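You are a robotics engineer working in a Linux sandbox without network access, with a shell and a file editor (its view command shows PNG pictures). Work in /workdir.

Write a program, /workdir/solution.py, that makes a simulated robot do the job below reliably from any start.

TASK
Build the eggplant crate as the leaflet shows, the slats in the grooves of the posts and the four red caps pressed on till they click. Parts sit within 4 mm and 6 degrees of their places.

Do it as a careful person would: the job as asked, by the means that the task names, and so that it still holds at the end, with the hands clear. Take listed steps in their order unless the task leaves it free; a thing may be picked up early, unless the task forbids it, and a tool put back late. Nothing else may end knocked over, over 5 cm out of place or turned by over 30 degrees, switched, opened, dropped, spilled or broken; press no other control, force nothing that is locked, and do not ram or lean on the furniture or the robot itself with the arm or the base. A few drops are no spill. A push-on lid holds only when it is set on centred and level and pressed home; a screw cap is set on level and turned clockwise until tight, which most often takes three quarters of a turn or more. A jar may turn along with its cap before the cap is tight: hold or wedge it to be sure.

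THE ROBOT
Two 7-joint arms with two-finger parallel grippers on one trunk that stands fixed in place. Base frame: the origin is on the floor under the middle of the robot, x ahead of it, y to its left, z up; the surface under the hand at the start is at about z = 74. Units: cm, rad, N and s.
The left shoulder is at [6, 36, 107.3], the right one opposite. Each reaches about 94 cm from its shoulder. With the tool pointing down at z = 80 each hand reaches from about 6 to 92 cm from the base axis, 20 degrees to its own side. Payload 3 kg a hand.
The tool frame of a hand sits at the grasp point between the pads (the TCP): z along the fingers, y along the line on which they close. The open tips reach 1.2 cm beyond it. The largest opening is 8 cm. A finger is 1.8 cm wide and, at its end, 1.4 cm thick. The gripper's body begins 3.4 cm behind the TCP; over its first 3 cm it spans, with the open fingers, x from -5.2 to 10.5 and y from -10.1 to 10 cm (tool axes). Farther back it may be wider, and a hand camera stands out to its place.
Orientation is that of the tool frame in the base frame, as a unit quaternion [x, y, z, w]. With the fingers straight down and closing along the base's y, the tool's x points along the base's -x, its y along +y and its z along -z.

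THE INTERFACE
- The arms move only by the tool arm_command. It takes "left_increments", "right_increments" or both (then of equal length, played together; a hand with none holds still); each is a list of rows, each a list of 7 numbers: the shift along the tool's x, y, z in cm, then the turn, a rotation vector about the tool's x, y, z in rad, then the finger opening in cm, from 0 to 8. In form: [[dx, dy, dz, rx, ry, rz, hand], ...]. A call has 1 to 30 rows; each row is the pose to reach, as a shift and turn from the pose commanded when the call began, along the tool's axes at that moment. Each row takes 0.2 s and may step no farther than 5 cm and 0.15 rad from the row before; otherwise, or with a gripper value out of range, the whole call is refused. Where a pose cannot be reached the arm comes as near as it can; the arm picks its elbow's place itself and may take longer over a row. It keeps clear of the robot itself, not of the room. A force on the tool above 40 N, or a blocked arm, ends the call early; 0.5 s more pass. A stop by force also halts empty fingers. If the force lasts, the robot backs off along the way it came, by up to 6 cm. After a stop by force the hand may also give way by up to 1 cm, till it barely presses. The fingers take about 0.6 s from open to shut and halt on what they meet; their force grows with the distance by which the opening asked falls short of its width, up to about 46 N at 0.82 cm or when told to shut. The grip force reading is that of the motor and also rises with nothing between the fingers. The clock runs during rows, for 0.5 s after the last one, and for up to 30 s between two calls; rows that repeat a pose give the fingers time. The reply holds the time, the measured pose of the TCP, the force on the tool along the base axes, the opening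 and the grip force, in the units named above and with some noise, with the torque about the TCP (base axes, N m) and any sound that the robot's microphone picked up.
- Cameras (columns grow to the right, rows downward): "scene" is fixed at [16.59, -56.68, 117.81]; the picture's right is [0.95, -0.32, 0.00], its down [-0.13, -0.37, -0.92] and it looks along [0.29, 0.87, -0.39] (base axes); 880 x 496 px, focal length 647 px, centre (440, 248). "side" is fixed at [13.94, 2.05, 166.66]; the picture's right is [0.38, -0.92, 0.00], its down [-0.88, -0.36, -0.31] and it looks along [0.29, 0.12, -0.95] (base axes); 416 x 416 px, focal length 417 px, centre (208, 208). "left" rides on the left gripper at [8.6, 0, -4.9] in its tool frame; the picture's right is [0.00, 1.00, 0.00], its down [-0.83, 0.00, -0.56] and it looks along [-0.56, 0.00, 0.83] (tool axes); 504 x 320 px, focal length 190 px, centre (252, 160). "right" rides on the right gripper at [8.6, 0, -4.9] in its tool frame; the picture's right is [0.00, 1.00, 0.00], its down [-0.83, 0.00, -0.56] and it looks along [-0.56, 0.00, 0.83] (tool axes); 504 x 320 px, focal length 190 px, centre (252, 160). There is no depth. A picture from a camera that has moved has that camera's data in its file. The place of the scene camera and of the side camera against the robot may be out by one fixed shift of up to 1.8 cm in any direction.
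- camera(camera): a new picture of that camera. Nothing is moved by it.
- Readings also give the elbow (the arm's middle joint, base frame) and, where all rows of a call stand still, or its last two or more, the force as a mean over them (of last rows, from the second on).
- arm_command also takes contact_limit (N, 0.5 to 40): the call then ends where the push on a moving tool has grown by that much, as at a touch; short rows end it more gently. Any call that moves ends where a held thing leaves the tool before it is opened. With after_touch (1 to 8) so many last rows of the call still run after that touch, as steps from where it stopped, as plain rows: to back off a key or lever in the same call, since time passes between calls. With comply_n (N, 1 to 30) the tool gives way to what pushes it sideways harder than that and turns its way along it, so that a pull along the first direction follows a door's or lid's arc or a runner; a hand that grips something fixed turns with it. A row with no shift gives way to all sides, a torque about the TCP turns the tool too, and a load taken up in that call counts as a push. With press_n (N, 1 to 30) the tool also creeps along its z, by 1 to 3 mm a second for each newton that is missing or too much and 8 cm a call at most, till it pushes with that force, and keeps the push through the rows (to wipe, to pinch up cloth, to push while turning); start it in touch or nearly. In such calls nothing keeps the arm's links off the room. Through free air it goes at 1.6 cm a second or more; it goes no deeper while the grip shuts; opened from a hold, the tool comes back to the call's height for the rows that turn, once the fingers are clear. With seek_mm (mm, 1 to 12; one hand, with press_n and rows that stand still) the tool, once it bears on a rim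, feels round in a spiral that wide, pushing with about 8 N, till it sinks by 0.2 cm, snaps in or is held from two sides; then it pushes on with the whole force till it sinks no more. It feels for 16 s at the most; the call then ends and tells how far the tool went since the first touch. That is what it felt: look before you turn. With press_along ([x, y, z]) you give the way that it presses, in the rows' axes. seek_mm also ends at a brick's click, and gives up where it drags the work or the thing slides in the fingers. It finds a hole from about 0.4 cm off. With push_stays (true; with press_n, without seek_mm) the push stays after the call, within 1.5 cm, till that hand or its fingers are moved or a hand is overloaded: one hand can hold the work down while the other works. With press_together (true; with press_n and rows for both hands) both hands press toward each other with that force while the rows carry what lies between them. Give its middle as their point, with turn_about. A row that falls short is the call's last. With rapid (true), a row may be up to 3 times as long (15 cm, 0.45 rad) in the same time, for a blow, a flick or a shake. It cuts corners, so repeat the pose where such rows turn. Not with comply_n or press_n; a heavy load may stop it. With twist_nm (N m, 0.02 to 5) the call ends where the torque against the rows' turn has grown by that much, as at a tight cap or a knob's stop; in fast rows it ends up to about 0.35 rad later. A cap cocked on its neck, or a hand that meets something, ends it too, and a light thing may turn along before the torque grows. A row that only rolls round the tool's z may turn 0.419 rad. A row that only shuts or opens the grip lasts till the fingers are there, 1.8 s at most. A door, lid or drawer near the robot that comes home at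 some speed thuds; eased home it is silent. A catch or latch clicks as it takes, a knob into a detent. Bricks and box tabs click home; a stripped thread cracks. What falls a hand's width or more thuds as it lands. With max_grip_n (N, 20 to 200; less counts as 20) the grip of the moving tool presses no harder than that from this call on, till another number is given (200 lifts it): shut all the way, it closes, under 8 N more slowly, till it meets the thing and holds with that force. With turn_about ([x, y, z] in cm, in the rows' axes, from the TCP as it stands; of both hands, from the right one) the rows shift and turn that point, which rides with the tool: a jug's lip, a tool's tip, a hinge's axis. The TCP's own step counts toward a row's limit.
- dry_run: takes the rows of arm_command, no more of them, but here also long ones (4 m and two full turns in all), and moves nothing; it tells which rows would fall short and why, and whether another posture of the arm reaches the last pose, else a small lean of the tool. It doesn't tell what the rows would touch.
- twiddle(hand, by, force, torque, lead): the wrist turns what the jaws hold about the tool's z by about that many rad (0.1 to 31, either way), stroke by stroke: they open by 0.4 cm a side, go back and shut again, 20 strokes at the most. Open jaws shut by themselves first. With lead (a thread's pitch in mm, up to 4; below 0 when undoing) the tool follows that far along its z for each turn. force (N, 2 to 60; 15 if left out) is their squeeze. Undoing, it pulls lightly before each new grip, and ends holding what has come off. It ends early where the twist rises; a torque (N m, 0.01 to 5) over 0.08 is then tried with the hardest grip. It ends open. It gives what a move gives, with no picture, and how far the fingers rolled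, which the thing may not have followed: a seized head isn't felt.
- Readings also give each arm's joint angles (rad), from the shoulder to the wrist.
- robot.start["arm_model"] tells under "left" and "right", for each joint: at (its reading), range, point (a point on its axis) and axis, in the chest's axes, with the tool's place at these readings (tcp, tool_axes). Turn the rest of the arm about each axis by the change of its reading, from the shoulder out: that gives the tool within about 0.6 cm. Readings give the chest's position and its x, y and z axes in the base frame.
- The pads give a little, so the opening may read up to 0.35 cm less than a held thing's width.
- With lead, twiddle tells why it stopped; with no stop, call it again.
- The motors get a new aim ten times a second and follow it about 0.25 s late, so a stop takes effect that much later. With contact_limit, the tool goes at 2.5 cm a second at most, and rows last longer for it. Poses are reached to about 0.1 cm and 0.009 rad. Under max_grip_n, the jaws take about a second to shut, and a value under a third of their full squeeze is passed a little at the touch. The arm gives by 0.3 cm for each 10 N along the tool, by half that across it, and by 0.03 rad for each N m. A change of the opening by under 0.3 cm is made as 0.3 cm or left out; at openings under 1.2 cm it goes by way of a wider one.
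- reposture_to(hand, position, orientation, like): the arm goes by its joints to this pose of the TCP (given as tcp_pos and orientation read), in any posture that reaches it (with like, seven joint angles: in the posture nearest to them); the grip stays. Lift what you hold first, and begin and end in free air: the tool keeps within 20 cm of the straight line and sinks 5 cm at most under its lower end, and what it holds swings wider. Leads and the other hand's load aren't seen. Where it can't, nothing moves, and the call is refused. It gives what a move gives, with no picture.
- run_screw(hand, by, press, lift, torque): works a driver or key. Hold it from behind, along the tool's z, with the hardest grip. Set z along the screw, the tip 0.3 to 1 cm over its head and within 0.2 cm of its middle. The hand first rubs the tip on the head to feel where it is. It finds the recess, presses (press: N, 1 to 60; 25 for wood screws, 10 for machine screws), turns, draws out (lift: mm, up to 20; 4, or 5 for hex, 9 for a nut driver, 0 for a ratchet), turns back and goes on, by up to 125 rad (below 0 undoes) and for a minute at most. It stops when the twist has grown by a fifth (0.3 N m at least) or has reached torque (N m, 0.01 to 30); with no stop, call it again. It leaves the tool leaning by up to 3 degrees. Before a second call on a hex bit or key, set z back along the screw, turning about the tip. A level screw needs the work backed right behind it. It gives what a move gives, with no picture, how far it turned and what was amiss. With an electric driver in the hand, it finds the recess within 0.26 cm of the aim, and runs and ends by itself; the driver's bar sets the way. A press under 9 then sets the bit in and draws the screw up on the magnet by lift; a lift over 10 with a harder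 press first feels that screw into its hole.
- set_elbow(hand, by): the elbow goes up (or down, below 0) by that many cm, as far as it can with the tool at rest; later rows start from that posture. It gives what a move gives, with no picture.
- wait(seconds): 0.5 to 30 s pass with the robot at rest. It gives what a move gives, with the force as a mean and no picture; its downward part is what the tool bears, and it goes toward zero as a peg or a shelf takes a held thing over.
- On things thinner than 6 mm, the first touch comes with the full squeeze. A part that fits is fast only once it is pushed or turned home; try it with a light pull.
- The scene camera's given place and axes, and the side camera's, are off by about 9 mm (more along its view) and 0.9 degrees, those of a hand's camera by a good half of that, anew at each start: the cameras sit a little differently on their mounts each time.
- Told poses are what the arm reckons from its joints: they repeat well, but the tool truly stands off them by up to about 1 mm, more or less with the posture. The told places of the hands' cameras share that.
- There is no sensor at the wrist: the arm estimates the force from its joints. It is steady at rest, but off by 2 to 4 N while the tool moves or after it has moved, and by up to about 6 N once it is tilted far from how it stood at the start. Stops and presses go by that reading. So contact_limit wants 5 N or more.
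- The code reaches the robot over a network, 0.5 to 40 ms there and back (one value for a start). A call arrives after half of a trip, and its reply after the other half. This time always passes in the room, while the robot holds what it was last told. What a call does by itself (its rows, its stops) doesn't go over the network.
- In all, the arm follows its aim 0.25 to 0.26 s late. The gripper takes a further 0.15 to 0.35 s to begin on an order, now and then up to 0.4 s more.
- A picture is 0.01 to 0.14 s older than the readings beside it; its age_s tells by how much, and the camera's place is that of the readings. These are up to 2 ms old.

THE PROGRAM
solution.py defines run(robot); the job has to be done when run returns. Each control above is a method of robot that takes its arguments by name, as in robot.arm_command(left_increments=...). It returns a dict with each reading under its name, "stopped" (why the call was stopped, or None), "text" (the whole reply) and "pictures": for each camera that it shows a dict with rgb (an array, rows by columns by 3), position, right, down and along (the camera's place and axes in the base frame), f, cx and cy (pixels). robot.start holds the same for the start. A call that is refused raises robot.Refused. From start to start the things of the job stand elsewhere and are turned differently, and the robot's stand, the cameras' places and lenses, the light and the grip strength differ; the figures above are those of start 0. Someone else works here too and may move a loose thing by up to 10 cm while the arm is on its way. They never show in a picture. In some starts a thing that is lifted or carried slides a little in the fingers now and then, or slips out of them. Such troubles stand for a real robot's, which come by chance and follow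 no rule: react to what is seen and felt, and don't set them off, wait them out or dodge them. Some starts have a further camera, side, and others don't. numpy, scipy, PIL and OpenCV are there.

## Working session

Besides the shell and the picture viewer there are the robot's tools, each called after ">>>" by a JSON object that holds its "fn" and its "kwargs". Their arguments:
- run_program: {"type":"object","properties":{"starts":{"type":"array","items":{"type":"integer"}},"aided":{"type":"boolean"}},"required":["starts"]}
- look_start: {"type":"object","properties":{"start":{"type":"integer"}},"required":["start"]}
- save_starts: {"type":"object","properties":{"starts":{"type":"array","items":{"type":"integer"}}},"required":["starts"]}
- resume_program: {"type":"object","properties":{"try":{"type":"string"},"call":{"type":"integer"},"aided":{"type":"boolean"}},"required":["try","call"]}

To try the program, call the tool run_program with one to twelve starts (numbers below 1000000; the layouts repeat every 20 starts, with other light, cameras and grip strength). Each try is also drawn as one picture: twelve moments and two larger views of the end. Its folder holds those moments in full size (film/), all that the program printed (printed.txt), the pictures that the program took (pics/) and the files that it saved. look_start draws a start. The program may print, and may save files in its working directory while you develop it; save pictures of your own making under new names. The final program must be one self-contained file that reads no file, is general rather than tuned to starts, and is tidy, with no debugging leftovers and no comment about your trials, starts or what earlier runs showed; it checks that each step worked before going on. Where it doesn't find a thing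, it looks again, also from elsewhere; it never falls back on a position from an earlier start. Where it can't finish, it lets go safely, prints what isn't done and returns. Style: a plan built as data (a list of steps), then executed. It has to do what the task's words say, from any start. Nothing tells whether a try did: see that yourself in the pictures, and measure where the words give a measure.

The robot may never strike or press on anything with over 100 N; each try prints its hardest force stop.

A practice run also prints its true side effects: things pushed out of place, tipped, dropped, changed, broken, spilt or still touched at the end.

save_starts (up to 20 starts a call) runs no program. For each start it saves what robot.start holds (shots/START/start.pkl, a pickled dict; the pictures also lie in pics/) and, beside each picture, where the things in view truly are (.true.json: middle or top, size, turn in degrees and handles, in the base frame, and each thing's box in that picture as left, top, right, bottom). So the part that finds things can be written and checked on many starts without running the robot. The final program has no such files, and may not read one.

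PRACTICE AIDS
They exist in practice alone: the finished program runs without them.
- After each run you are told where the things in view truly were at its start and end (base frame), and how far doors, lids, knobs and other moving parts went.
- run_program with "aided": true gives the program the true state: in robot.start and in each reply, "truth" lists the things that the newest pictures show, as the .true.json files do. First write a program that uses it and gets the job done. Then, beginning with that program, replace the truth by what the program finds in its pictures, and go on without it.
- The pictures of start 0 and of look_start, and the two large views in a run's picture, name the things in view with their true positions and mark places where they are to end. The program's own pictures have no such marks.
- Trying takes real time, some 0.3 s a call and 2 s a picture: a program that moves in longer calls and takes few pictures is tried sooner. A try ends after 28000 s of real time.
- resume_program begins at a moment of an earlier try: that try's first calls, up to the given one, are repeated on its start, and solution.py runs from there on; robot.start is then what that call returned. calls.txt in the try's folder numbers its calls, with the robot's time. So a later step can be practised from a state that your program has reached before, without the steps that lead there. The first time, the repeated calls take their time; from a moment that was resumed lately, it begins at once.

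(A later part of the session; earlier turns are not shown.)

```bash
cd /workdir && cat parts/b_kit.py parts/f_plan.py
```

```text
# ------------------------------------------------------------------ the kit and the hand

TABLE = 74.0
TABLE_AREA = (20, -26), (95, 70)
TABLE_WARMTH = -0.26                    # the log of its red over its blue
WORK_WIDTH = 73.0                       # from the wall to just past the tape line
DECK = 1.8                              # top of the crate's floor
CORNER = (9.5, 6.2)                     # the sockets, from the floor's middle
POST_HEIGHT, TENON, SLAT_HEIGHT, DIVIDER_HEIGHT, CAP_HEIGHT, CAP_DEPTH = 9.7, 1.5, 4.4, 8.2, 1.55, 0.8
LONG, SHORT = 17.8, 11.2
RACK_BED, RACK_PITCH = 0.8, 3.4


def floor_shape(socket=0.73):
    x, y = CORNER
    pieces = [box(-8.1, 8.1, -2.2, 2.2, 0, DECK)]
    for a in SIGNS:
        pieces += [box(a * 8.1, a * 10.9, socket - y, y - socket, 0, DECK), box(-8.1, 8.1, a * 3.0, a * 7.4, 0, DECK),
                   box(a * 0.5, a * 1.23, -4.95, 4.95, DECK, 3.2)]
        for b in SIGNS:
            beside = b * (y - socket), b * (y + socket), 0, DECK
            pieces += [box(a * 8.1, a * 10.9, b * (y + socket), b * 7.6, 0, DECK),
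                       box(a * 8.1, a * (x - socket), *beside), box(a * (x + socket), a * 10.9, *beside)]
    return Shape(pieces)


def post_shape(groove=0.4, tenon=0.665, bevel=0.12):
    """Origin in the middle of the shoulder; the grooves face +x and +y."""
    def lip(x0, x1, y0, y1):
        return loft((0, x0, x1, y0, y1), (POST_HEIGHT - 0.28, x0, x1, y0, y1),
                    (POST_HEIGHT, x0 + bevel, x1 - bevel, y0 + bevel, y1 - bevel))
    tip = tenon - bevel
    return Shape([box(-1.2, 0.5, -1.2, 0.5, 0, POST_HEIGHT),
                  lip(0.38, 1.2, -1.2, -groove), lip(-1.2, -groove, 0.38, 1.2), lip(groove, 1.2, groove, 1.2),
                  loft((0, -tenon, tenon, -tenon, tenon), (0.3 - TENON, -tenon, tenon, -tenon, tenon), (-TENON, -tip, tip, -tip, tip))])


def board(x0, x1, height, bevel=0.08):
    whole, slim = (x0, x1, -0.35, 0.35), (x0 + bevel, x1 - bevel, bevel - 0.35, 0.35 - bevel)
    return loft((0, *slim), (0.3, *whole), (height - 0.3, *whole), (height, *slim))


def slat_shape(length):
    """Origin in the middle of the foot, x along the slat."""
    end = length / 2
    return Shape([box(1.6 - end, end - 1.6, -0.35, 0.35, 0.5, SLAT_HEIGHT - 0.5),
                  board(-end, 1.6 - end, SLAT_HEIGHT), board(end - 1.6, end, SLAT_HEIGHT)])


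def cap_shape(outer=1.53, inner=1.25):
    """Origin in the middle of the socket's rim."""
    walls = [box(a * inner, a * outer, -outer, outer, 0, CAP_DEPTH) for a in SIGNS]
    walls += [box(-inner, inner, a * inner, a * outer, 0, CAP_DEPTH) for a in SIGNS]
    return Shape([box(-outer, outer, -outer, outer, CAP_DEPTH, CAP_HEIGHT), *walls], 0.15)


def rack_slots(count):
    return [RACK_PITCH * ((count - 1) / 2 - k) for k in range(count)]


def rack_shape(length, count):
    end, side = length / 2, RACK_PITCH * count / 2 - 0.1
    cuts = [side] + [y + d for y in rack_slots(count) for d in (0.5, -0.5)] + [-side]
    return Shape([box(-end - 0.35, end + 0.35, -side, side, 0, 0.62)] +
                 [box(a * (end - 1.3), a * (end - 0.3), y0, y1, 0.62, 2.07) for a in SIGNS for y0, y1 in zip(cuts[::2], cuts[1::2])])


SHAPES = {
    'floor': floor_shape(),
    'post': post_shape(),
    'long slat': slat_shape(LONG),
    'short slat': slat_shape(SHORT),
    'divider': Shape([board(-5.67, 5.67, DIVIDER_HEIGHT, 0.06)]),
    'cap': cap_shape(),
    'post rack': Shape([box(-2.3, 2.3, -10.8, 10.8, 0, 1.95), box(-8.05, -2.3, -10.8, 10.8, 0, 0.4)]),
    'long rack': rack_shape(LONG, 4),
    'short rack': rack_shape(SHORT, 5),
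    'leaflet': Shape([apply(shift(z=0.55) @ turn('y', 29.6), box(0, 0.15, -20.9, 20.9, 0, 30.3))], 0.5),
}

# The parts: how many there are, and what they look like.
KIT = {'long slat': (4, 'wood'), 'post': (4, 'wood'), 'short slat': (4, 'wood'), 'divider': (1, 'green'), 'cap': (4, 'red')}
QUARTERS = (0, 90, 180, 270)


def turns_of(kind, yaws, flips=(0,)):
    """Turns of a part about its middle."""
    middle = shift(*SHAPES[kind].middle)
    return [middle @ turn('z', yaw) @ turn('x', flip) @ inv(middle) for flip in flips for yaw in yaws]


# The turns that leave a part the same, and those that leave it nearly the same to look at.
ALIKE = {'post': [np.eye(4)], 'cap': turns_of('cap', QUARTERS),
         **{kind: turns_of(kind, (0, 180), (0, 180)) for kind in ('long slat', 'short slat', 'divider')}}
MISTAKABLE = {'post': [shift(z=z) @ T for z in (0, -1.5, 1.5) for T in turns_of('post', QUARTERS, (0, 180))],
              'cap': turns_of('cap', (0, 90), QUARTERS),
              **{kind: [shift(x, 0, z) for x in (0, -1.5, 1.5) for z in (0, -0.5, 0.5)] for kind in ('long slat', 'short slat', 'divider')}}

# What each rack holds when it is full, and where.
RACKS = {
    'long rack': [('long slat', shift(0, y, RACK_BED)) for y in rack_slots(4)],
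    'short rack': [(kind, shift(0, y, RACK_BED)) for kind, y in zip(['short slat'] * 4 + ['divider'], rack_slots(5))],
    'post rack': [('post', shift(0, y, 1.95)) for y in (8.1, 2.7, -2.7, -8.1)],
}

# How a slat stands that has tipped against either side of its slot.
TIPPED = [shift(z=1.0) @ turn('x', lean) @ shift(z=-0.92) for lean in (-11, 11)]

# About where the hand camera sits, in the tool frame.
MOUNT = frame(np.array([(0, 1, 0), (-0.8268, 0, -0.5625), (-0.5625, 0, 0.8268)]).T, (8.6, 0, -4.9))

HAND_BODY = [
    loft((-3.4, -1.7, 1.7, -9.4, 9.4), (-4.5, -2.0, 2.0, -10.3, 10.1), (-9.0, -3.2, 3.2, -10.3, 10.2), (-12.5, -3.2, 3.2, -9.5, 10.2)),
    box(-5.25, -2.0, -1.7, 1.7, -8.2, -4.5),                                            # box on its back
    np.array([(x, y, z) for x, z in ((9.25, -4.8), (11.1, -7.2), (9.2, -8.6), (7.4, -6.1)) for y in (-1.25, 1.25)]),    # camera
    np.array([(x, y, z) for x, z in ((2.5, -9.0), (8.0, -6.7), (8.4, -7.7), (2.9, -10.0)) for y in (-0.5, 0.5)]),       # its stalk
    box(-6.0, 5.0, -9.3, 5.0, -16.0, -10.7), box(-6.0, 6.0, -6.0, 6.0, -27.0, -16.0),   # wrist
]


def finger_pieces(opening):
    half = opening / 2
    return [piece * (1, side, 1) for side in SIGNS for piece in (
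        box(-0.9, 0.9, half, half + 1.4, -0.7, 1.2),
        loft((-0.6, -0.95, 0.95, half + 0.5, half + 1.45), (-2.3, -1.05, 1.05, half + 0.3, half + 2.55),
             (-3.5, -1.05, 1.05, half + 0.3, half + 2.55)))]


@lru_cache(maxsize=None)
def finger_shape(opening):
    return Shape(finger_pieces(opening), 1.0)


def pad_shape():
    """The dark pads of the open fingers as the hand's camera sees them, without their rounded inner edges."""
    shape = Shape([loft((-0.55, -0.9, 0.9, 4 * side, 4.87 * side), (0.96, -0.9, 0.9, 4 * side, 4.96 * side)) for side in SIGNS], 0.15)
    shape.step = shape.step * (abs(shape.points[:, 1]) > 4.25)
    return shape


@lru_cache(maxsize=None)
def hand_shape(opening):
    return Shape(HAND_BODY + finger_pieces(opening), 3.0)


# ------------------------------------------------------------------ grips

def tightness(relief, points):
    """0 with room all round the points, more as it gets tight, infinite without room."""
    gap = relief.wall_gap(points)
    for cost, margin in ((0, 0.875), (1, 0.5), (3, 0.25)):
        if gap > margin and relief.rise(points, margin) < -0.2:
            return cost
    return np.inf


def strain(arm, pose, *heights):
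    """What speaks against the arm's going to the pose and to these heights over it."""
    lean = 180 - lean_of(pose)
    ease = min(arm.ease(raised(pose, height)) for height in (0, *heights)) if lean < 92 else 0
    return 3 * (1 - ease) + 0.08 * max(lean - 35, 0) if ease > 0.1 else np.inf


class Grip:
    """A way to take a thing. tool: the tool's pose in its frame; nudge: how the shutting fingers turn it first.

    A grip that isn't firm may leave the thing at any angle in the fingers. A shallow one needs the tips right down on what it lies on."""

    def __init__(self, tool, nudge, width, opening, cost, firm=True, shallow=False):
        self.tool, self.approach, self.width, self.opening = tool, nudge @ tool, width, round(opening, 1)
        self.cost, self.firm, self.shallow = cost, firm, shallow


def grips_from_above(width, opening, top, bite, along=(0,), across=(0,), yaws=(0, 180), pitches=range(-30, 31, 5), nudges=()):
    """Grips whose tips go as far as bite under the top. A nudge is (axis, degrees, extra opening)."""
    grips = []
    for x, y, yaw, pitch, (axis, angle, extra) in itertools.product(along, across, yaws, pitches, [('x', 0, 0), *nudges]):
        tips = 1.2 * np.cos(np.radians(pitch)) + 0.9 * abs(np.sin(np.radians(pitch)))
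        cost = 0.25 * np.hypot(x, y) + 0.04 * abs(pitch - 5) + 4 * extra
        grips.append(Grip(tool_pose(x, y, top - bite + tips, yaw, pitch), turn(axis, angle), width, opening + extra, cost))
    return sorted(grips, key=lambda grip: grip.cost)


def rack_grips(length, count):
    """Grips on the teeth beside a rack's slots."""
    across = [y + aside for y in rack_slots(count - 1) for aside in (0, -0.5, 0.5)] + [side * (RACK_PITCH * count / 2 + 0.3) for side in SIGNS]
    return grips_from_above(1.0, 3.0, 2.07, 1.0, (0.8 - length / 2, length / 2 - 0.8), across, (90, 270), range(-30, 31, 10))


LEANS = [('x', 5, 0.3), ('x', -5, 0.3)]

# The grips for things that stand as they should.
GRIPS = {
    'post': grips_from_above(2.4, 4.0, POST_HEIGHT, 2.6, yaws=QUARTERS),
    'long slat': grips_from_above(0.7, 1.9, SLAT_HEIGHT - 0.5, 1.8, (0, -2, 2, -4, 4, -6, 6), nudges=LEANS),
    'short slat': grips_from_above(0.7, 1.9, SLAT_HEIGHT - 0.5, 1.8, (0, -1, 1, -2, 2, -2.5, 2.5, -3, 3), nudges=LEANS),
    'divider': grips_from_above(0.7, 2.4, DIVIDER_HEIGHT, 2.0, (0, -2, 2)),
    'cap': grips_from_above(3.1, 4.6, CAP_HEIGHT, 1.3, yaws=QUARTERS, pitches=range(-30, 46, 5), nudges=[('z', 8, 0.3), ('z', -8, 0.3)]),
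    'long rack': rack_grips(LONG, 4),
    'short rack': rack_grips(SHORT, 5),
}


class Pinch:
    """Two opposite faces of a part, round a point between them. The fingers set them square if they are off by less than give."""

    def __init__(self, kind, axis, width, point, give=-1):
        self.axis, self.width, self.point, self.give = np.eye(3)[axis], width, np.array(point, float), give
        grid = np.mgrid[-2.45:2.5:0.1, -2.45:2.5:0.1].reshape(2, -1).T @ np.delete(np.eye(3), axis, 0) + point
        self.faces = [face[SHAPES[kind].depth(face) > 0] for face in (grid + side * (width / 2 - 0.1) * self.axis for side in SIGNS)]

    def area(self, tool):
        """How much of the faces, in square cm, the pads of a tool at this pose would cover."""
        seen = [apply(inv(tool), face) for face in self.faces]
        return 0.01 * min(((abs(face[:, 0]) < 0.9) & (abs(face[:, 2] - 0.3) < 0.9)).sum() for face in seen)


def slat_pinches(kind, length):
    places = np.linspace(1.1 - length / 2, length / 2 - 1.1, int(length / 1.6))
    return [Pinch(kind, 1, 0.7, (x, 0, SLAT_HEIGHT / 2), 22) for x in places] + \
           [Pinch(kind, 2, 3.4 if abs(x) < length / 2 - 2.4 else SLAT_HEIGHT, (x, 0, SLAT_HEIGHT / 2)) for x in places]


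PINCHES = {
    'post': [Pinch('post', axis, 2.4, (0, 0, z), 9) for axis in (0, 1) for z in (1.0, 3.0, 5.0, 7.0, 8.6)],
    'long slat': slat_pinches('long slat', LONG),
    'short slat': slat_pinches('short slat', SHORT),
    'divider': [Pinch('divider', 1, 0.7, (x, 0, z), 22) for x in (-4.4, -2, 0, 2, 4.4) for z in (1.2, 4.1, 7.0)],
    'cap': [Pinch('cap', axis, 3.1, (0, 0, z), 9) for axis in (0, 1) for z in (0.2, 0.8, 1.45)] + [Pinch('cap', 2, CAP_HEIGHT, (0, 0, 0.78))],
}


def loose_grips(part, relief):
    """The grips that there is room for on a part that lies any way up. The relief includes the part."""
    grips, skews = [], (0, -8, 8, -25, 25, 45) if part.kind == 'cap' else (0, -8, 8)
    for pinch, side in itertools.product(PINCHES[part.kind], SIGNS):
        point, axis = apply(part.pose, pinch.point), part.pose[:3, :3] @ pinch.axis * side
        slope, yaw = np.degrees(np.arcsin(axis[2].clip(-1, 1))), np.degrees(np.arctan2(-axis[0], axis[1]))
        rolls = {round(slope - np.clip(slope, -less, less)) for less in (0, 8, 20, 50)}
        for roll, skew, pitch in itertools.product([roll for roll in rolls if abs(roll) < 35], skews, range(-60, 61, 10)):
            axes = turn('z', yaw + skew) @ turn('x', roll) @ turn('y', pitch) @ frame(DOWN)
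            off = np.degrees(np.arccos(min(axes[:3, 1] @ axis, 1)))
            way = unit(UP - axes[2, 1] * axes[:3, 1])
            for extra in (1.3, 2.2, 3.2)[:1 + int(off > 5) + int(off > 15)] if off < 52 else ():
                opening = round(pinch.width + extra, 1)
                rise = max(relief.rise(apply(shift(*point) @ axes, hand_skin(opening)), 0.25) + 0.22, 0)
                approach = inv(part.pose) @ shift(*(point + way * rise / way[2])) @ axes
                area = pinch.area(approach) if rise < 3.5 else 0
                if area > 0.25:
                    firm, middle = off <= pinch.give and area > 0.8, shift(*pinch.point)
                    squaring = unit(np.cross(pinch.axis * side, approach[:3, 1])) * np.radians(off) * (off < 40 or pinch.width < 1)
                    nudge = middle @ twist(np.r_[0, 0, 0, squaring]) @ inv(middle)
                    cost = 0.2 * np.linalg.norm(point - part.middle) + 0.03 * abs(pitch) + 0.08 * (off + abs(roll)) + 3 * max(1.8 - area, 0)
                    grips.append(Grip(inv(nudge) @ approach, nudge, pinch.width, opening, cost, firm, rise > 0 and area < 1.2))
                    break
    return sorted(grips, key=lambda grip: grip.cost)


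def slant_of(pose):
    """How far a board leans from upright, toward its own -y."""
    return np.degrees(np.arctan2(pose[2, 1], pose[2, 2]))


def tipped_to(pose, slant):
    """The pose of a leaning board when it has been tipped about its foot to this slant."""
    return pose @ shift(y=-0.35) @ turn('x', slant - slant_of(pose)) @ shift(y=0.35)


class Lever:
    """A way to take the lying divider: the hand, rolled aside, nips a long edge askew, and the shut fingers tip the board up as it rises.

    bite: how far the edge lies from the tip of the finger that is under it."""

    def __init__(self, grip, roll, bite):
        self.grip, self.roll, self.bite = grip, roll, bite
        self.cost = grip.cost + 0.15 * (45 - roll) + 4 * (1.2 - bite)

    def gap(self, slant):
        """How far the fingers are apart while they hold the board at this slant."""
        askew = np.radians(np.clip(slant - self.roll, 0, 75))
        return self.bite * np.tan(askew) + 0.7 / np.cos(askew)

    def opening(self, pose):
        return round(self.gap(slant_of(pose)) + 1.0, 1)

    def tool(self, pose, slant):
        """The tool's pose when the board has been tipped from this pose to the slant."""
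        edge = tipped_to(pose, slant) @ shift(0, -0.35, DIVIDER_HEIGHT) @ turn('x', self.roll - slant)
        return edge @ shift(0, self.gap(slant) / 2, 2.0 - self.bite - DIVIDER_HEIGHT) @ self.grip.tool

    def start(self, pose):
        """Where the hand comes down beside the edge."""
        return shift(*-0.6 * self.bite * tipped_to(pose, 0)[:3, 1]) @ self.tool(pose, slant_of(pose))

    def way(self, pose, count=16):
        return [self.tool(pose, slant) for slant in np.linspace(slant_of(pose), self.roll, count)]


LEVERS = sorted(itertools.starmap(Lever, itertools.product(
    grips_from_above(0.7, 2.4, DIVIDER_HEIGHT, 2.0, (0, -1.5, 1.5, -3, 3, -4.3, 4.3), pitches=(0, -10, 10, -20, 20)),
    (45, 40, 35, 30, 25, 20), (1.2, 0.9, 0.6))), key=lambda lever: lever.cost)


def righted(pose, most=7):
    """The pose of a slat that has tipped in its slot, turned back so far that it can't jam there."""
    roll = roll_of(pose)
    return pose @ shift(z=0.9) @ turn('x', np.clip(roll, -most, most) - roll) @ shift(z=-0.9)


def leanings(kind, pose):
    """The ways in which a part may stand in the crate's seat at this pose: the divider has room to lean between its rails."""
    return [pose @ shift(z=0.7) @ turn('x', lean) @ shift(z=-0.7) for lean in ((0, -4, 4, -8, 8, -11, 11) if kind == 'divider' else (0,))]


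def is_askew(part):
    """Whether the part is the divider, and leans so far that it may tip over against a rail."""
    return part.kind == 'divider' and abs(roll_of(part.pose)) > 2.5


def lying(part):
    """The part as it would lie flat on the bare table."""
    axes = part.pose[:3, {'post': [0, 1], 'cap': [0, 1, 2]}.get(part.kind, [1])].T
    axis = max([*axes, *-axes], key=lambda axis: axis[2])
    pose = twist(np.r_[part.middle, unit(np.cross(axis, UP)) * np.arccos(min(axis[2], 1))]) @ shift(*-part.middle) @ part.pose
    return Thing(part.kind, shift(z=TABLE - apply(pose, part.shape.corners)[:, 2].min()) @ pose)


def heading(part):
    """The way that a part's length runs over the table, in degrees."""
    x, y, _ = part.pose[:3, np.ptp(part.shape.corners, axis=0).argmax()]
    return np.degrees(np.arctan2(y, x))


def touches(part, alone):
    """Tool poses that set the fingertips on top of a part, the best first. alone: the part's own relief."""
    long_way = np.eye(3)[np.ptp(part.shape.corners, axis=0).argmax()] * (part.shape.radius - 2.6)
    steep = itertools.product((0,), (0, 20, -20, 40), (0, -0.8, 0.8), range(0, 360, 30))
    slanting = itertools.product((0, 20, -20), (50, -40), (0,), range(0, 360, 10))
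    for roll, pitch, along, yaw in itertools.chain(steep, slanting):
        spot = apply(part.pose, part.shape.middle + along * long_way) * (1, 1, 0)
        tips = tool_pose(*spot[:2], alone.rise(spot[None], 1.5), heading(part) + yaw, pitch, roll)
        yield tips @ shift(0.9 * np.sign(pitch), 1.4 * np.sign(roll), -1.2)


def shortest_way(axes, passable, arrived, most=26):
    """The fewest level shifts, on a grid with these axes, that lead over passable ones to one that has arrived."""
    ways, queue = {(0, 0): []}, [(0, 0)]
    for cell in queue:
        if len(ways[cell]) > 1 and arrived(*axes @ cell):
            return ways[cell]
        for move in sorted(itertools.product((-1, 0, 1), repeat=2), key=lambda move: np.hypot(*move)):
            near = cell[0] + move[0], cell[1] + move[1]
            if near not in ways and len(ways[cell]) < most:
                ways[near] = ways[cell] + [shift(*axes @ near)]
                queue += [near] * bool(passable(*axes @ near))
    return None


# ------------------------------------------------------------------ places for parts

class Seat:
    """The place of a part on a base: the floor, a rack or, with None, the table. entry: how far over it the part first meets that."""

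    def __init__(self, name, kind, pose, entry, base='floor', posts=(), may_fall=0.0, turns=None, cost=0.0):
        self.name, self.kind, self.pose, self.entry, self.base = name, kind, pose, entry, base
        self.posts, self.may_fall, self.turns, self.cost = posts, may_fall, turns or ALIKE[kind], cost
        self.stances = [np.eye(4)] + TIPPED * (base in ('long rack', 'short rack'))

    def ways_in(self, pose, tool):
        """Ways for the tool, from just over the seat at this pose till the part is caught in it; tool: its pose at the very end.

        A slat goes between the posts one end first, and leans on that post while the other end follows."""
        if len(self.posts) < 2:
            return [[raised(tool, self.entry + 0.25), raised(tool, max(self.entry - 0.6, 0))]]
        tilt = np.degrees(0.9 / np.ptp(SHAPES[self.kind].corners[:, 0]))
        stops = (-0.2, 0.75, tilt), (-0.2, 0, tilt), (0.2, 0, tilt), (0.2, -0.9, tilt), (0, -1.4, 0)
        return [[pose @ shift(end * x, 0, self.entry + z) @ turn('y', end * angle) @ inv(pose) @ tool for x, z, angle in stops] for end in SIGNS]

    def release(self, relief, tool, opening):
        """What speaks against letting go with the tool at this pose, and how much higher it must stay for want of room."""
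        best = (np.inf, self.may_fall)
        for height in np.arange(0, self.may_fall + 0.01, 0.4):
            if 2 * height < best[0]:
                cost = tightness(relief, apply(raised(tool, height), hand_skin(round(opening, 1)))) + 2 * height
                best = (cost, height) if cost < best[0] else best
        return best


VICE = frame(np.array([(0, 0, 1), (1, 0, 0), (0, 1, 0)]).T, (47, 2, 99))


class Vice(Seat):
    """The right hand, held level and rolled by some degrees, as a place for a slat: it takes the slat's end, to turn it on edge."""

    def __init__(self, kind, roll):
        self.tool, corners = VICE @ turn('z', roll), SHAPES[kind].corners
        pose = self.tool @ turn('y', -90) @ shift(corners[:, 0].max() - 1.0, 0, -corners[:, 2].max() / 2)
        super().__init__('right hand', kind, pose, 0, None, cost=3)
        self.hand = cKDTree(apply(self.tool, hand_skin(2.6)))

    def release(self, relief, tool, opening):
        gap = self.hand.query(apply(tool, hand_skin(round(opening, 1))[::3]), distance_upper_bound=3)[0].min()
        return (max(3 - gap, 0) + 0.06 * (180 - lean_of(tool)) if gap > 0.9 else np.inf), 0.0


def rack_seats(kind):
    entry, turns = (TENON, turns_of(kind, QUARTERS)) if kind == 'post' else (1.3, None)
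    return [Seat('rack', kind, place, entry, rack, turns=turns, cost=2)
            for rack, held in RACKS.items() if kind in dict(held) for _, place in held]


def table_seats(kind, spot):
    """Ways to lay a part down at a spot on the table, the more costly the farther it then is from standing as it should."""
    shape, seats = SHAPES[kind], []
    lies = {'post': [(90, 15)], 'cap': [(0, 6), (90, 16), (180, 31)]}.get(kind, [(0, 10), (90, 25)])
    for (tilt, cost), yaw in itertools.product(lies, range(0, 360, 30)):
        pose = turn('z', yaw) @ turn('y' if kind in ('post', 'cap') else 'x', tilt) @ shift(*-shape.middle)
        pose = shift(*spot, TABLE - apply(pose, shape.corners)[:, 2].min()) @ pose
        seats.append(Seat('table', kind, pose, 0.5, None, may_fall=0.8, turns=turns_of(kind, QUARTERS) if kind == 'post' else None, cost=cost))
    return seats


def post_seat(a, b):
    yaw = {(-1, -1): 0, (1, -1): 90, (1, 1): 180, (-1, 1): -90}[a, b]
    return Seat(('post', a, b), 'post', upright(a * CORNER[0], b * CORNER[1], DECK, yaw), TENON)


def slat_seat(length, side, ring):
    kind, z = length + ' slat', ring * SLAT_HEIGHT
    pose = upright(0, side * CORNER[1], DECK + z) if length == 'long' else upright(side * CORNER[0], 0, DECK + z, 90)
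    posts = [('post', end, side) if length == 'long' else ('post', side, end) for end in SIGNS]
    return Seat((kind, side, ring), kind, pose, POST_HEIGHT - z, posts=posts, may_fall=4.0 if ring == 0 else 0.0)


def cap_seat(a, b):
    pose = shift(a * CORNER[0], b * CORNER[1], DECK + POST_HEIGHT - CAP_DEPTH)
    return Seat(('cap', a, b), 'cap', pose, CAP_DEPTH, posts=[('post', a, b)])


# ------------------------------------------------------------------ the plan

CORNERS = list(itertools.product(SIGNS, SIGNS))

PLAN = [
    ('survey',),
    *(('fit_part', post_seat(*corner)) for corner in CORNERS),
    *(('fit_part', slat_seat(length, side, ring)) for ring in (0, 1) for length in ('long', 'short') for side in SIGNS),
    ('fit_part', Seat(('divider',), 'divider', upright(0, 0, DECK, 90), POST_HEIGHT)),
    ('restore_racks',),
    *(('fit_part', cap_seat(*corner)) for corner in CORNERS),
    ('restore_racks',),
    ('check_divider',),
    ('clear_hands',),
]

SEATS = [step[1] for step in PLAN if step[0] == 'fit_part']
MAX_MISHAPS = 10                        # in a row, without a further part set in
```

```bash
cd /workdir && cat t140.py t141.py exp.py mk.py hooks.py build.py; sed -n 1,110p parts/e_arm.py
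```

```text
from dev import *
import warnings;warnings.simplefilter('ignore')
import sys
def test(j,d):
    t=time.time()
    lv,pose=j.lever_for(d,j.relief(d).with_gap(j.edge),LEVERS);print(P(d.pose),'%.1fs'%(time.time()-t))
    if lv:
        print(' roll',lv.roll,'bite',lv.bite,'slant',slant_of(pose),'open',lv.opening(pose))
        for T in [lv.start(pose)]+lv.way(pose,3): print('   ',coordinates(T).round(1))
    return lv
for run,call in [a.split(':') for a in sys.argv[1:]]:
    j=stock(run,int(call));j.level=TABLE;j.misses=[];print(run,j.edge)
    d=[p for p in j.parts if p.kind=='divider'][0]
    def stroke(touch,way,force):
        print(' stroke',coordinates(touch).round(1),len(way),way[-1][:2,3].round(1));j.left.pose=way[-1]@touch;return True
    j.stroke=stroke;test(j,d)
    for _ in range(2):
        t=time.time();r=j.drag_to_edge(d,0.5) or j.drag_to_edge(d,0);print(' drag',r,'%.1fs'%(time.time()-t))
        if not r: break
        d.pose=lying(d).pose
    test(j,d)
from dev import *
import warnings;warnings.simplefilter('ignore')
import sys,collections
run,call=sys.argv[1].split(':')
j=stock(run,int(call));j.level=TABLE;j.misses=[]
d=[p for p in j.parts if p.kind=='divider'][0];print(P(d.pose),P(j.fixtures['short rack'].pose),P(j.fixtures['floor'].pose))
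here,there=j.relief(),j.relief(d)
for pose in [T for T in (d.pose@tw for tw in ALIKE['divider']) if slant_of(T)>30]:
    print('slant',slant_of(pose));C=collections.Counter();n=0
    for lv in LEVERS:
        s=lv.start(pose);h=hand_skin(lv.opening)
        if tightness(here,apply(s,h))==np.inf: C['start']+=1;continue
        way=lv.way(pose,slant_of(pose)-30)[::3]+[erected(pose)@lv.grip.tool]
        if max(tightness(there,apply(T,h)) for T in way)==np.inf: C['way']+=1;continue
        e=[j.left.ease(T) for T in (s,raised(s,6),raised(s,14),way[-1],raised(way[-1],10))]
        C['ok' if min(e)>0.1 else 'ease']+=1
        if n<6: n+=1;print(lv.roll,lv.opening,lv.bite,coordinates(s).round(),np.round(e,2))
    print(C)
def run(robot):
    REC[0]=rec=Recorder(robot);RNG[0]=np.random.default_rng(0)
    import base64
    job=UP_(io.BytesIO(zlib.decompress(base64.b64decode(RESUME[1])))).load();JOB[0]=job
    job.left.chain.wall=job.right.chain.wall=job.wall
    for a in (job.left,job.right): a.load=None;a.read(robot.start);a.aim=a.came_from=a.pose;a.opening=min(a.width,8);a.trail=[]
    job.right.trail=[PARKED];job.level=TABLE;job.misses=[]
    arm=job.left;d=[p for p in job.parts if p.kind=='divider'][0]
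    try: exec(SCRIPT,globals(),locals())
    except Exception as e: say(traceback.format_exc());arm.look()
"""mk.py RUN START CALL: rebuilds the Job state (12 parts seated, divider loose) from a clean run's pictures"""
from dev import *
from dev import _Rob
from t126 import load,pic
import core,sys,warnings;warnings.simplefilter('ignore')
run,s,call=sys.argv[1],int(sys.argv[2]),int(sys.argv[3]);d='runs/%s_start%d'%(run,s)
F=load(d);ks=list(F)
st=pickle.load(open('shots/%d/start.pkl'%s,'rb'));st.setdefault('text','')
j=Job(_Rob(st));L=j.left.lens
def V(k,w=8):
    p=pic(F[k]);return View(p,j.left.lens if 'left' in F[k] else j.right.lens,w)
first_right=min(k for k in ks if 'right' in F[k])
views=[V(k) for k in ks[:2]];balance(views);likely=j.find_fixtures(views);floor=j.fixtures['floor']
views+=[V(k) for k in ks[2:] if k<first_right]
print(calibrate(views,[Group([floor],STANDING)],j.things()))
for kind in RACKS:
    rack,*parts=j.with_contents(j.fixtures[kind]);j.best_of(views,[rack,*parts],likely[kind],STANDING,(4,4,3,2),8);j.locate(views,rack)
    print(kind,P(rack.pose),[round(j.refine(views,p),2) for p in parts])
j.locate_leaflet(views);o=Overhead(views)
j.wall[:],j.edge=o.wall(j.fixtures['long rack'].pose[1,3]+5),o.near_edge()
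j.homes={j.fixtures[k]:j.fixtures[k].pose for k in ('long rack','short rack')}
for cap in j.unknown_caps(views): j.settle(views,cap);j.parts.append(cap)
vr=[V(k) for k in ks if 'right' in F[k] and k<first_right+12]
print(calibrate(vr,[Group(j.with_contents(j.fixtures[k]),RIGID) for k in('short rack','floor')],j.things()))
print(j.wall,j.edge,[(t.kind,P(t.pose)) for t in j.things() if t.kind in('cap','leaflet','floor')])
for seat in SEATS[:12]:
    part=[p for p in j.parts if p.kind==seat.kind and p not in j.seated.values()][0]
    part.pose=j.seat_pose(seat);j.base[part]=floor;j.seated[seat.name]=part
j.forget([p for p in j.parts if p.kind=='divider'][0])
vs=[V(k) for k in ks if call-40<k<=call and 'left' in F[k]]
for kind in ('floor',*RACKS): j.locate(vs,j.fixtures[kind]);print(kind,P(j.fixtures[kind].pose))
j.search(vs);j.surveyed=True
for p in j.parts:
    if p not in j.seated.values(): print(p.kind,P(p.pose),round(j.still_there(vs,p),2),j.astray(p))
class PK(pickle.Pickler):
    def persistent_id(s,o):
        if isinstance(o,type) and o.__name__ in ('Thing','Arm','Lens','Chain','Job','Seat','Group','Vice'): return ('c',o.__name__)
        if isinstance(o,Shape): return ('s',[k for k in SHAPES if SHAPES[k] is o][0])
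        if isinstance(o,_Rob): return ('r',0)
        if isinstance(o,View): return ('n',0)
PK(open(d+'/stock_call%d.pkl'%call,'wb')).dump(j)
# ---- development hooks
import pickle, time, traceback, io, zlib
LOG=open('log.txt','w')
def say(*a):
    print(*a,file=LOG,flush=True)
def P(T): 
    import warnings
    with warnings.catch_warnings():
        warnings.simplefilter('ignore');a=Rotation.from_matrix(T[:3,:3]).as_euler('ZYX',degrees=True)
    return '(%.2f %.2f %.2f|%.1f %.1f %.1f)'%(*T[:3,3],*a)
def D(T):
    d=untwist(T);return '[%.2f %.2f %.2f|%.1f %.1f %.1f]'%(*d[:3],*np.degrees(d[3:]))
class Recorder:
    def __init__(s,robot): s.robot=robot;s.start=robot.start;s.tape=[];s.Refused=getattr(robot,'Refused',Exception)
    def __getattr__(s,name):
        def call(**kw):
            drop=name=='arm_command' and ARMED[0] is not None and 'left_increments' in kw
            if drop:
                rows=kw['left_increments'];k=min(ARMED[0],len(rows)-3);ARMED[0]=None;rows=[list(x) for x in rows[:k+3]]
                for x in rows[k:]: x[6]=JOB[0].left.width+0.45
                kw=dict(kw,left_increments=rows)
            r=getattr(s.robot,name)(**kw)
            if drop: r=dict(r,text=r['text']+'\nINJECTED: the held thing left the tool',left_grip_width=r['left_grip_width'])
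            s.tape.append((name,kw,r));return r
        return call
REC=[None];ARMED=[None];DROPS=dict(p={},most=0,salt=0);RNG=[None]
_follow=Arm.follow
def follow(self,poses,opening):
    if self.load and self.side=='left' and DROPS['most']>0 and len(poses)>10 and not JOB[0].__dict__.get('tidying') and RNG[0].random()<DROPS['p'].get(self.load.kind,0):
        DROPS['most']-=1;ARMED[0]=1+int(RNG[0].exponential(3.5)) if RNG[0].random()<0.85 else int(RNG[0].random()*len(poses));say('NOTE drop',self.load.kind,'row',ARMED[0],'of',len(poses))
    return _follow(self,poses,opening)
Arm.follow=follow
_move=Arm.move
def move(self,poses,opening=None,**kw):
    ok=_move(self,poses,opening,**kw);r=self.reply;s=self.side
    extra=[l for l in r['text'].split('\n') if not l.startswith(('left_','right_','chest','clock','left joints','right joints','hardest','stops so','truth'))]
    say('  #%d %s'%(len(REC[0].tape),s[0]),P(frame(self.pose[:3,:3]@DOWN,self.pose[:3,3])),'err',np.round(self.pose[:3,3]-poses[-1][:3,3],2).tolist(),'w',self.width,'F',r.get(s+'_mean force',r[s+'_ft_force']),'ey %.0f'%r[s+'_elbow'][1],kw or '',' | '.join(extra)[:400])
    return ok
Arm.move=move
_swing=Arm.swing
def swing(self,tool,postures):
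    j=self.joints
    try: _swing(self,tool,postures)
    finally: say('  #%d swing'%len(REC[0].tape),self.side,len(postures),j[:3].round(1).tolist(),'->',self.joints[:3].round(1).tolist(),'ey %.0f'%self.elbow[1],'NOTE leant'*('leant' in self.reply['text']))
Arm.swing=swing
_fit=fit
def fit(views,groups,scenery,reaches=(4,3,2,2),lens=None,far=0):
    _fit(views,groups,scenery,reaches,lens,far)
    if QUIET[0]: return
    for g in groups:
        say('     fit #%d'%len(REC[0].tape),g.things[0].kind,len(g.things),'v%d'%len(views),P(g.things[0].pose),'d',D(inv(g.origin)@g.pivot),'sup %.2f %.0f'%support(views,g.things,scenery),'lens '+D(lens.error) if lens else '')
QUIET=[False]
_best=Job.best_of
def best_of(self,views,thing,poses,*a,**k):
    QUIET[0]=True;r=_best(self,views,thing,poses,*a,**k);QUIET[0]=False
    say('     best',thing[0].kind,P(thing[0].pose),'d',D(inv(poses[0])@thing[0].pose),'%.2f'%r);return r
Job.best_of=best_of
_choose=Job.choose
def choose(self,parts,seats,any_grip=False):
    t=time.time();r=_choose(self,parts,seats,any_grip);self.tidying=any_grip
    if r[1] is None: say('   NOTE choose: none' if any_grip else '   choose: none',[(p.kind,P(p.pose)) for p in parts if any_grip]);return r
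    g=r[2];say('   NOTE'*any_grip+'   choose %.1f'%r[0],r.seat.name,'w%.1f'%g.width,'rough'*int(not g.firm),'shallow'*int(g.shallow),r[1].kind,P(r[1].pose),'at',np.round(coordinates(r[1].pose@g.approach),0).astype(int).tolist(),'put',np.round(coordinates(self.seat_pose(r.seat)@r.twirl@g.tool),0).astype(int).tolist(),'open',g.opening,'%.1fs'%(time.time()-t));return r
Job.choose=choose
def wrap_step(name):
    f=getattr(Job,name)
    def g(self,*a,**k):
        if name=='survey' and self.surveyed or name=='fit_part' and a[0].name in self.seated: return f(self,*a,**k)
        say('==',name,*[getattr(x,'name',getattr(x,'kind','')) for x in a],'#%d'%len(REC[0].tape),'t %.0f'%(time.time()-T0));JOB[0]=self
        n=[i for i,s in enumerate(PLAN0) if s[0]==name and s==(name,*a)]
        if n and n[0] not in STEP: STEP.append(n[0]);dump_state(self,('/tmp/' if type(REC[0].robot).__name__=='Fake' else '')+'state_%02d_call%d.pkl'%(n[0],len(REC[0].tape)+CALL0))
        try:
            r=f(self,*a,**k)
            if name=='take_stock':
                dump_state(self,'stock_call%d.pkl'%(len(REC[0].tape)+CALL0));say('   NOTE stock: missing',self.missing(),'astray',[(p.kind,p.middle.round(1).tolist(),round(lean_of(p.pose))) for p in self.parts if self.astray(p)])
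            return r
        except Trouble as e: say('!! Trouble in',name,e);raise
    setattr(Job,name,g)
STEP=[];CALL0=0;RESUME=None;REREAD=False
class PK(pickle.Pickler):
    def persistent_id(s,o):
        if isinstance(o,type) and o.__name__ in ('Thing','Arm','Lens','Chain','Job','Seat','Group','Vice'): return ('c',o.__name__)
        if isinstance(o,Shape): return ('s',[k for k in SHAPES if SHAPES[k] is o][0])
        if isinstance(o,Recorder): return ('r',0)
        if isinstance(o,View): return ('n',0)
class UP_(pickle.Unpickler):
    def persistent_load(s,p): return globals()[p[1]] if p[0]=='c' else SHAPES[p[1]] if p[0]=='s' else REC[0] if p[0]=='r' else None
def dump_state(job,name):
    with open(name,'wb') as f: PK(f).dump(job)
def load_state(name):
    with open(name,'rb') as f: return UP_(f).load()
NAMES={'floor':'crate floor','post':'corner post','cap':'corner cap'}
_look=Arm.look
def look(self):
    v=_look(self);r=REC[0].tape[-1][2];j=JOB[0];tr=r.get('truth') if isinstance(r,dict) else None
    if j:
        T=j.things();SNAPS[len(REC[0].tape)]=dict(side=self.side,lens=self.lens.error.copy(),width=self.width,hold=j.left.hold.copy(),load=T.index(j.left.load) if j.left.load else None,other=(self.other.pose,self.other.width),things=[(t.kind,t.pose.copy()) for t in T],wall=j.wall)
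    if tr and j and any(t.kind=='cap' for t in j.parts):
        out=[]
        for t in (tr['things'] if isinstance(tr,dict) else tr):
            c=[x for x in j.things() if NAMES.get(x.kind,x.kind)==t['name']]
            if not c: continue
            x=min(c,key=lambda x:np.linalg.norm(x.middle-t['centre']));d=np.array(t['centre'])-x.middle
            if x is j.left.load and self is j.left: out.append('LOAD d%s tilt %s/%.1f'%(np.round(d@v.tool[:3,:3],2).tolist(),t['tilt'],lean_of(x.pose)))
            elif np.linalg.norm(d)>0.45 and x not in (j.left.load,j.right.load) and all(np.linalg.norm(np.subtract(t['centre'],o))>0.5 for o in TOLD): TOLD.append(t['centre']);out.append('OFF %s %s d%s tilt %s'%(t['name'],t['centre'],d.round(1).tolist(),t['tilt']))
        if out: say('     truth #%d'%len(REC[0].tape),'; '.join(out))
    return v
Arm.look=look
SNAPS={};TOLD=[];PLAN0=list(PLAN);NEW={};JOB=[None];T0=time.time()
for n in {s[0] for s in PLAN}|{'take_stock','tip_up','drag_to_edge','put_down','stand_up','drag','unbuild','shift_rack','pull_away','shift_divider','slide','recover','hand_over'}: wrap_step(n)
_run=run
def run(robot):
    REC[0]=rec=Recorder(robot);RNG[0]=np.random.default_rng((int(np.sum(robot.start['pictures']['left']['rgb'][::7,::7])) if (robot.start.get('pictures') or {}).get('left') else 0)+DROPS['salt'])
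    if RESUME:
        import base64
        job=UP_(io.BytesIO(zlib.decompress(base64.b64decode(RESUME[1])))).load()
        job.left.chain.wall=job.right.chain.wall=job.wall;Lens.cast=0.0
        for a in (job.left,job.right): a.came_from=a.__dict__.get('came_from',a.pose)
        job.homes=job.homes or {job.fixtures[k]:job.fixtures[k].pose for k in('long rack','short rack')}
        if REREAD:
            for a in (job.left,job.right): a.load=None;a.read(robot.start);a.aim=a.came_from=a.pose;a.opening=min(a.width,8);a.trail=[]
            job.right.trail=[PARKED];job.unsure=True
        def init(self,robot):
            self.__dict__.update({**dict(doubted=[],unsure=False,edge=44,asides=itertools.cycle((0,-1,1)),surveyed=True,level=TABLE),**job.__dict__})
        Job.__init__=init
    try: _run(rec)
    except Exception as e:
        say(traceback.format_exc());print('FAILED',repr(e)[:200])
    finally:
        if type(robot).__name__!='Fake':
            def lean(r): return {**r,'pictures':{c:{k:v for k,v in p.items() if k!='rgb'} for c,p in r['pictures'].items()}} if isinstance(r,dict) and r.get('pictures') else r
            with open('tape.pkl','wb') as f: pickle.dump((lean(robot.start),[(n,k,lean(r)) for n,k,r in rec.tape]),f)
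            with open('snaps.pkl','wb') as f: pickle.dump(SNAPS,f)
        print('time %.0f'%(time.time()-T0))
import sys,glob
src=''.join(open(f).read() for f in sorted(glob.glob('parts/[a-y]_*.py')))
open('core.py','w').write(src)
for extra in sys.argv[1:]:
    if extra.endswith('.pkl'):
        import zlib,base64,re
        k,c=0,int(re.findall(r'call(\d+)',extra)[0])
        src+='\nRESUME=(%d,%r);CALL0=%d\n'%(k,base64.b64encode(zlib.compress(open(extra,'rb').read())),c)
    elif '=' in extra: src+='\n'+extra+'\n'
    else: src+='\n\n'+open(extra).read()
open('solution.py','w').write(src)


# ------------------------------------------------------------------ room to move

def skin(pieces, spacing):
    """Points all over the surface of convex pieces."""
    points = []
    for piece in pieces:
        for a, b, c in piece[ConvexHull(piece).simplices]:
            n = int(np.linalg.norm([b - a, c - a, c - b], axis=1).max() / spacing * 1.5) + 1
            u, v = np.array([(i, j) for i in range(n + 1) for j in range(n + 1 - i)]).T / n
            points.append(a + np.outer(u, b - a) + np.outer(v, c - a))
    points = np.vstack(points)
    return np.vstack([*pieces, points[np.unique(np.round(points / spacing), axis=0, return_index=True)[1]]])


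BODY_SKIN = np.vstack([skin(HAND_BODY[:4], 0.5), skin(HAND_BODY[4:], 1.2)])


@lru_cache(maxsize=None)
def hand_skin(opening):
    return np.vstack([BODY_SKIN, skin(finger_pieces(opening), 0.3)])


class Relief:
    """The heights of the table and of what stands on it, and the wall beside it."""
    CELL, ORIGIN, SIZE = 0.125, np.array([5.0, -55.0]), (880, 1080)

    def __init__(self, things, wall, level=TABLE):
        self.wall, self.widened = wall, {}
        self.heights = np.full(self.SIZE, level, np.float32)
        for thing in things:
            for piece, planes in zip(thing.shape.pieces, thing.shape.faces):
                self.add(apply(thing.pose, piece), planes @ inv(thing.pose))

    def cells(self, points):
        return np.clip(np.round((points[:, :2] - self.ORIGIN) / self.CELL).astype(int), 0, np.subtract(self.SIZE, 1))

    def add(self, corners, planes):
        cells = self.cells(corners)
        low, high = cells.min(0), cells.max(0) + 1
        inside = np.zeros(high - low, np.uint8)
        cv2.fillConvexPoly(inside, cv2.convexHull((cells - low)[:, ::-1].astype(np.int32)), 1)
        x, y = (self.ORIGIN[k] + self.CELL * np.arange(low[k], high[k]) for k in (0, 1))
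        top = np.full(inside.shape, corners[:, 2].max())
        for a, b, c, d in planes[planes[:, 2] > 0.1]:
            top = np.minimum(top, (self.CELL * (c < 0.45) - d - a * x[:, None] - b * y) / c)
        patch = self.heights[low[0]:high[0], low[1]:high[1]]
        np.maximum(patch, top * inside, out=patch, casting='unsafe')

    def rise(self, points, margin):
        """How far the points must rise to be over everything within the margin beside them; below 0 if they are."""
        if margin not in self.widened:
            size = 2 * int(round(margin / self.CELL)) + 1
            self.widened[margin] = cv2.dilate(self.heights, cv2.getStructuringElement(cv2.MORPH_ELLIPSE, (size, size)))
        return (self.widened[margin][tuple(self.cells(points).T)] - points[:, 2]).max()

    def with_gap(self, edge):
        """Adds the gap before the table's edge, as far as a finger may use it."""
        strip = self.heights[slice(*self.cells(np.array([(edge - 5, 0), (edge, 0)]))[:, 0])]
        strip[strip <= TABLE] -= 3
        return self

    def buries(self, thing):
        """Whether something lies on top of the thing."""
        own = cv2.erode(Relief([thing], self.wall).heights, np.ones((3, 3)))
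        return ((own > TABLE) & (self.heights > own + 0.3)).sum() > 30

    def free_spots(self, radius, edge, count=3):
        """Places on the table with this much room, far from all that is tall, where the left hand works with ease."""
        low, tall = (distance_transform_edt(self.heights[::4, ::4] < TABLE + z) * 4 * self.CELL for z in (0.1, 4))
        grid = self.ORIGIN + 4 * self.CELL * np.moveaxis(np.indices(low.shape), 0, -1)
        to_wall = self.wall[2] - grid @ self.wall[:2]
        room = np.minimum.reduce([low, to_wall, WORK_WIDTH - to_wall, grid[..., 0] - edge])
        merit = np.minimum(room - radius, 3) + np.minimum(np.minimum(tall, to_wall), 13)
        merit -= 0.5 * np.maximum(abs(np.linalg.norm(grid - (6, 36), axis=2) - 52) - 14, 0) + 100 * (room < radius)
        for _ in range(count):
            spot = grid[np.unravel_index(merit.argmax(), merit.shape)]
            if merit.max() > -10:
                yield spot
            merit[np.linalg.norm(grid - spot, axis=2) < 6] = -100

    def wall_gap(self, points):
        return (self.wall[2] - points[:, :2] @ self.wall[:2]).min()


# ------------------------------------------------------------------ the arms

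class Trouble(Exception):
    """A step did not go as planned."""


def tool_pose(x, y, z, yaw=0.0, pitch=0.0, roll=0.0):
    """Fingers down; at yaw 0 they close along y, with the camera toward the robot. Pitch raises the camera's side."""
    return frame(Rotation.from_euler('ZYX', (yaw, pitch, roll), degrees=True).as_matrix() @ DOWN, (x, y, z))


def raised(T, by):
    return shift(z=by) @ T


def coordinates(T):
    """A tool's position, its turn about the upright, and its lean as a level rotation vector."""
    axis = np.cross(-UP, T[:3, 2])
    lean = unit(axis) * np.arctan2(np.linalg.norm(axis), -T[2, 2])
    return np.r_[T[:3, 3], yaw_of(Rotation.from_rotvec(-lean).as_matrix() @ T[:3, :3] @ DOWN), np.degrees(lean[:2])]


def pose_at(c):
    return frame(Rotation.from_rotvec((*c[4:], 0), degrees=True).as_matrix(), c[:3]) @ tool_pose(0, 0, 0, c[3])
```

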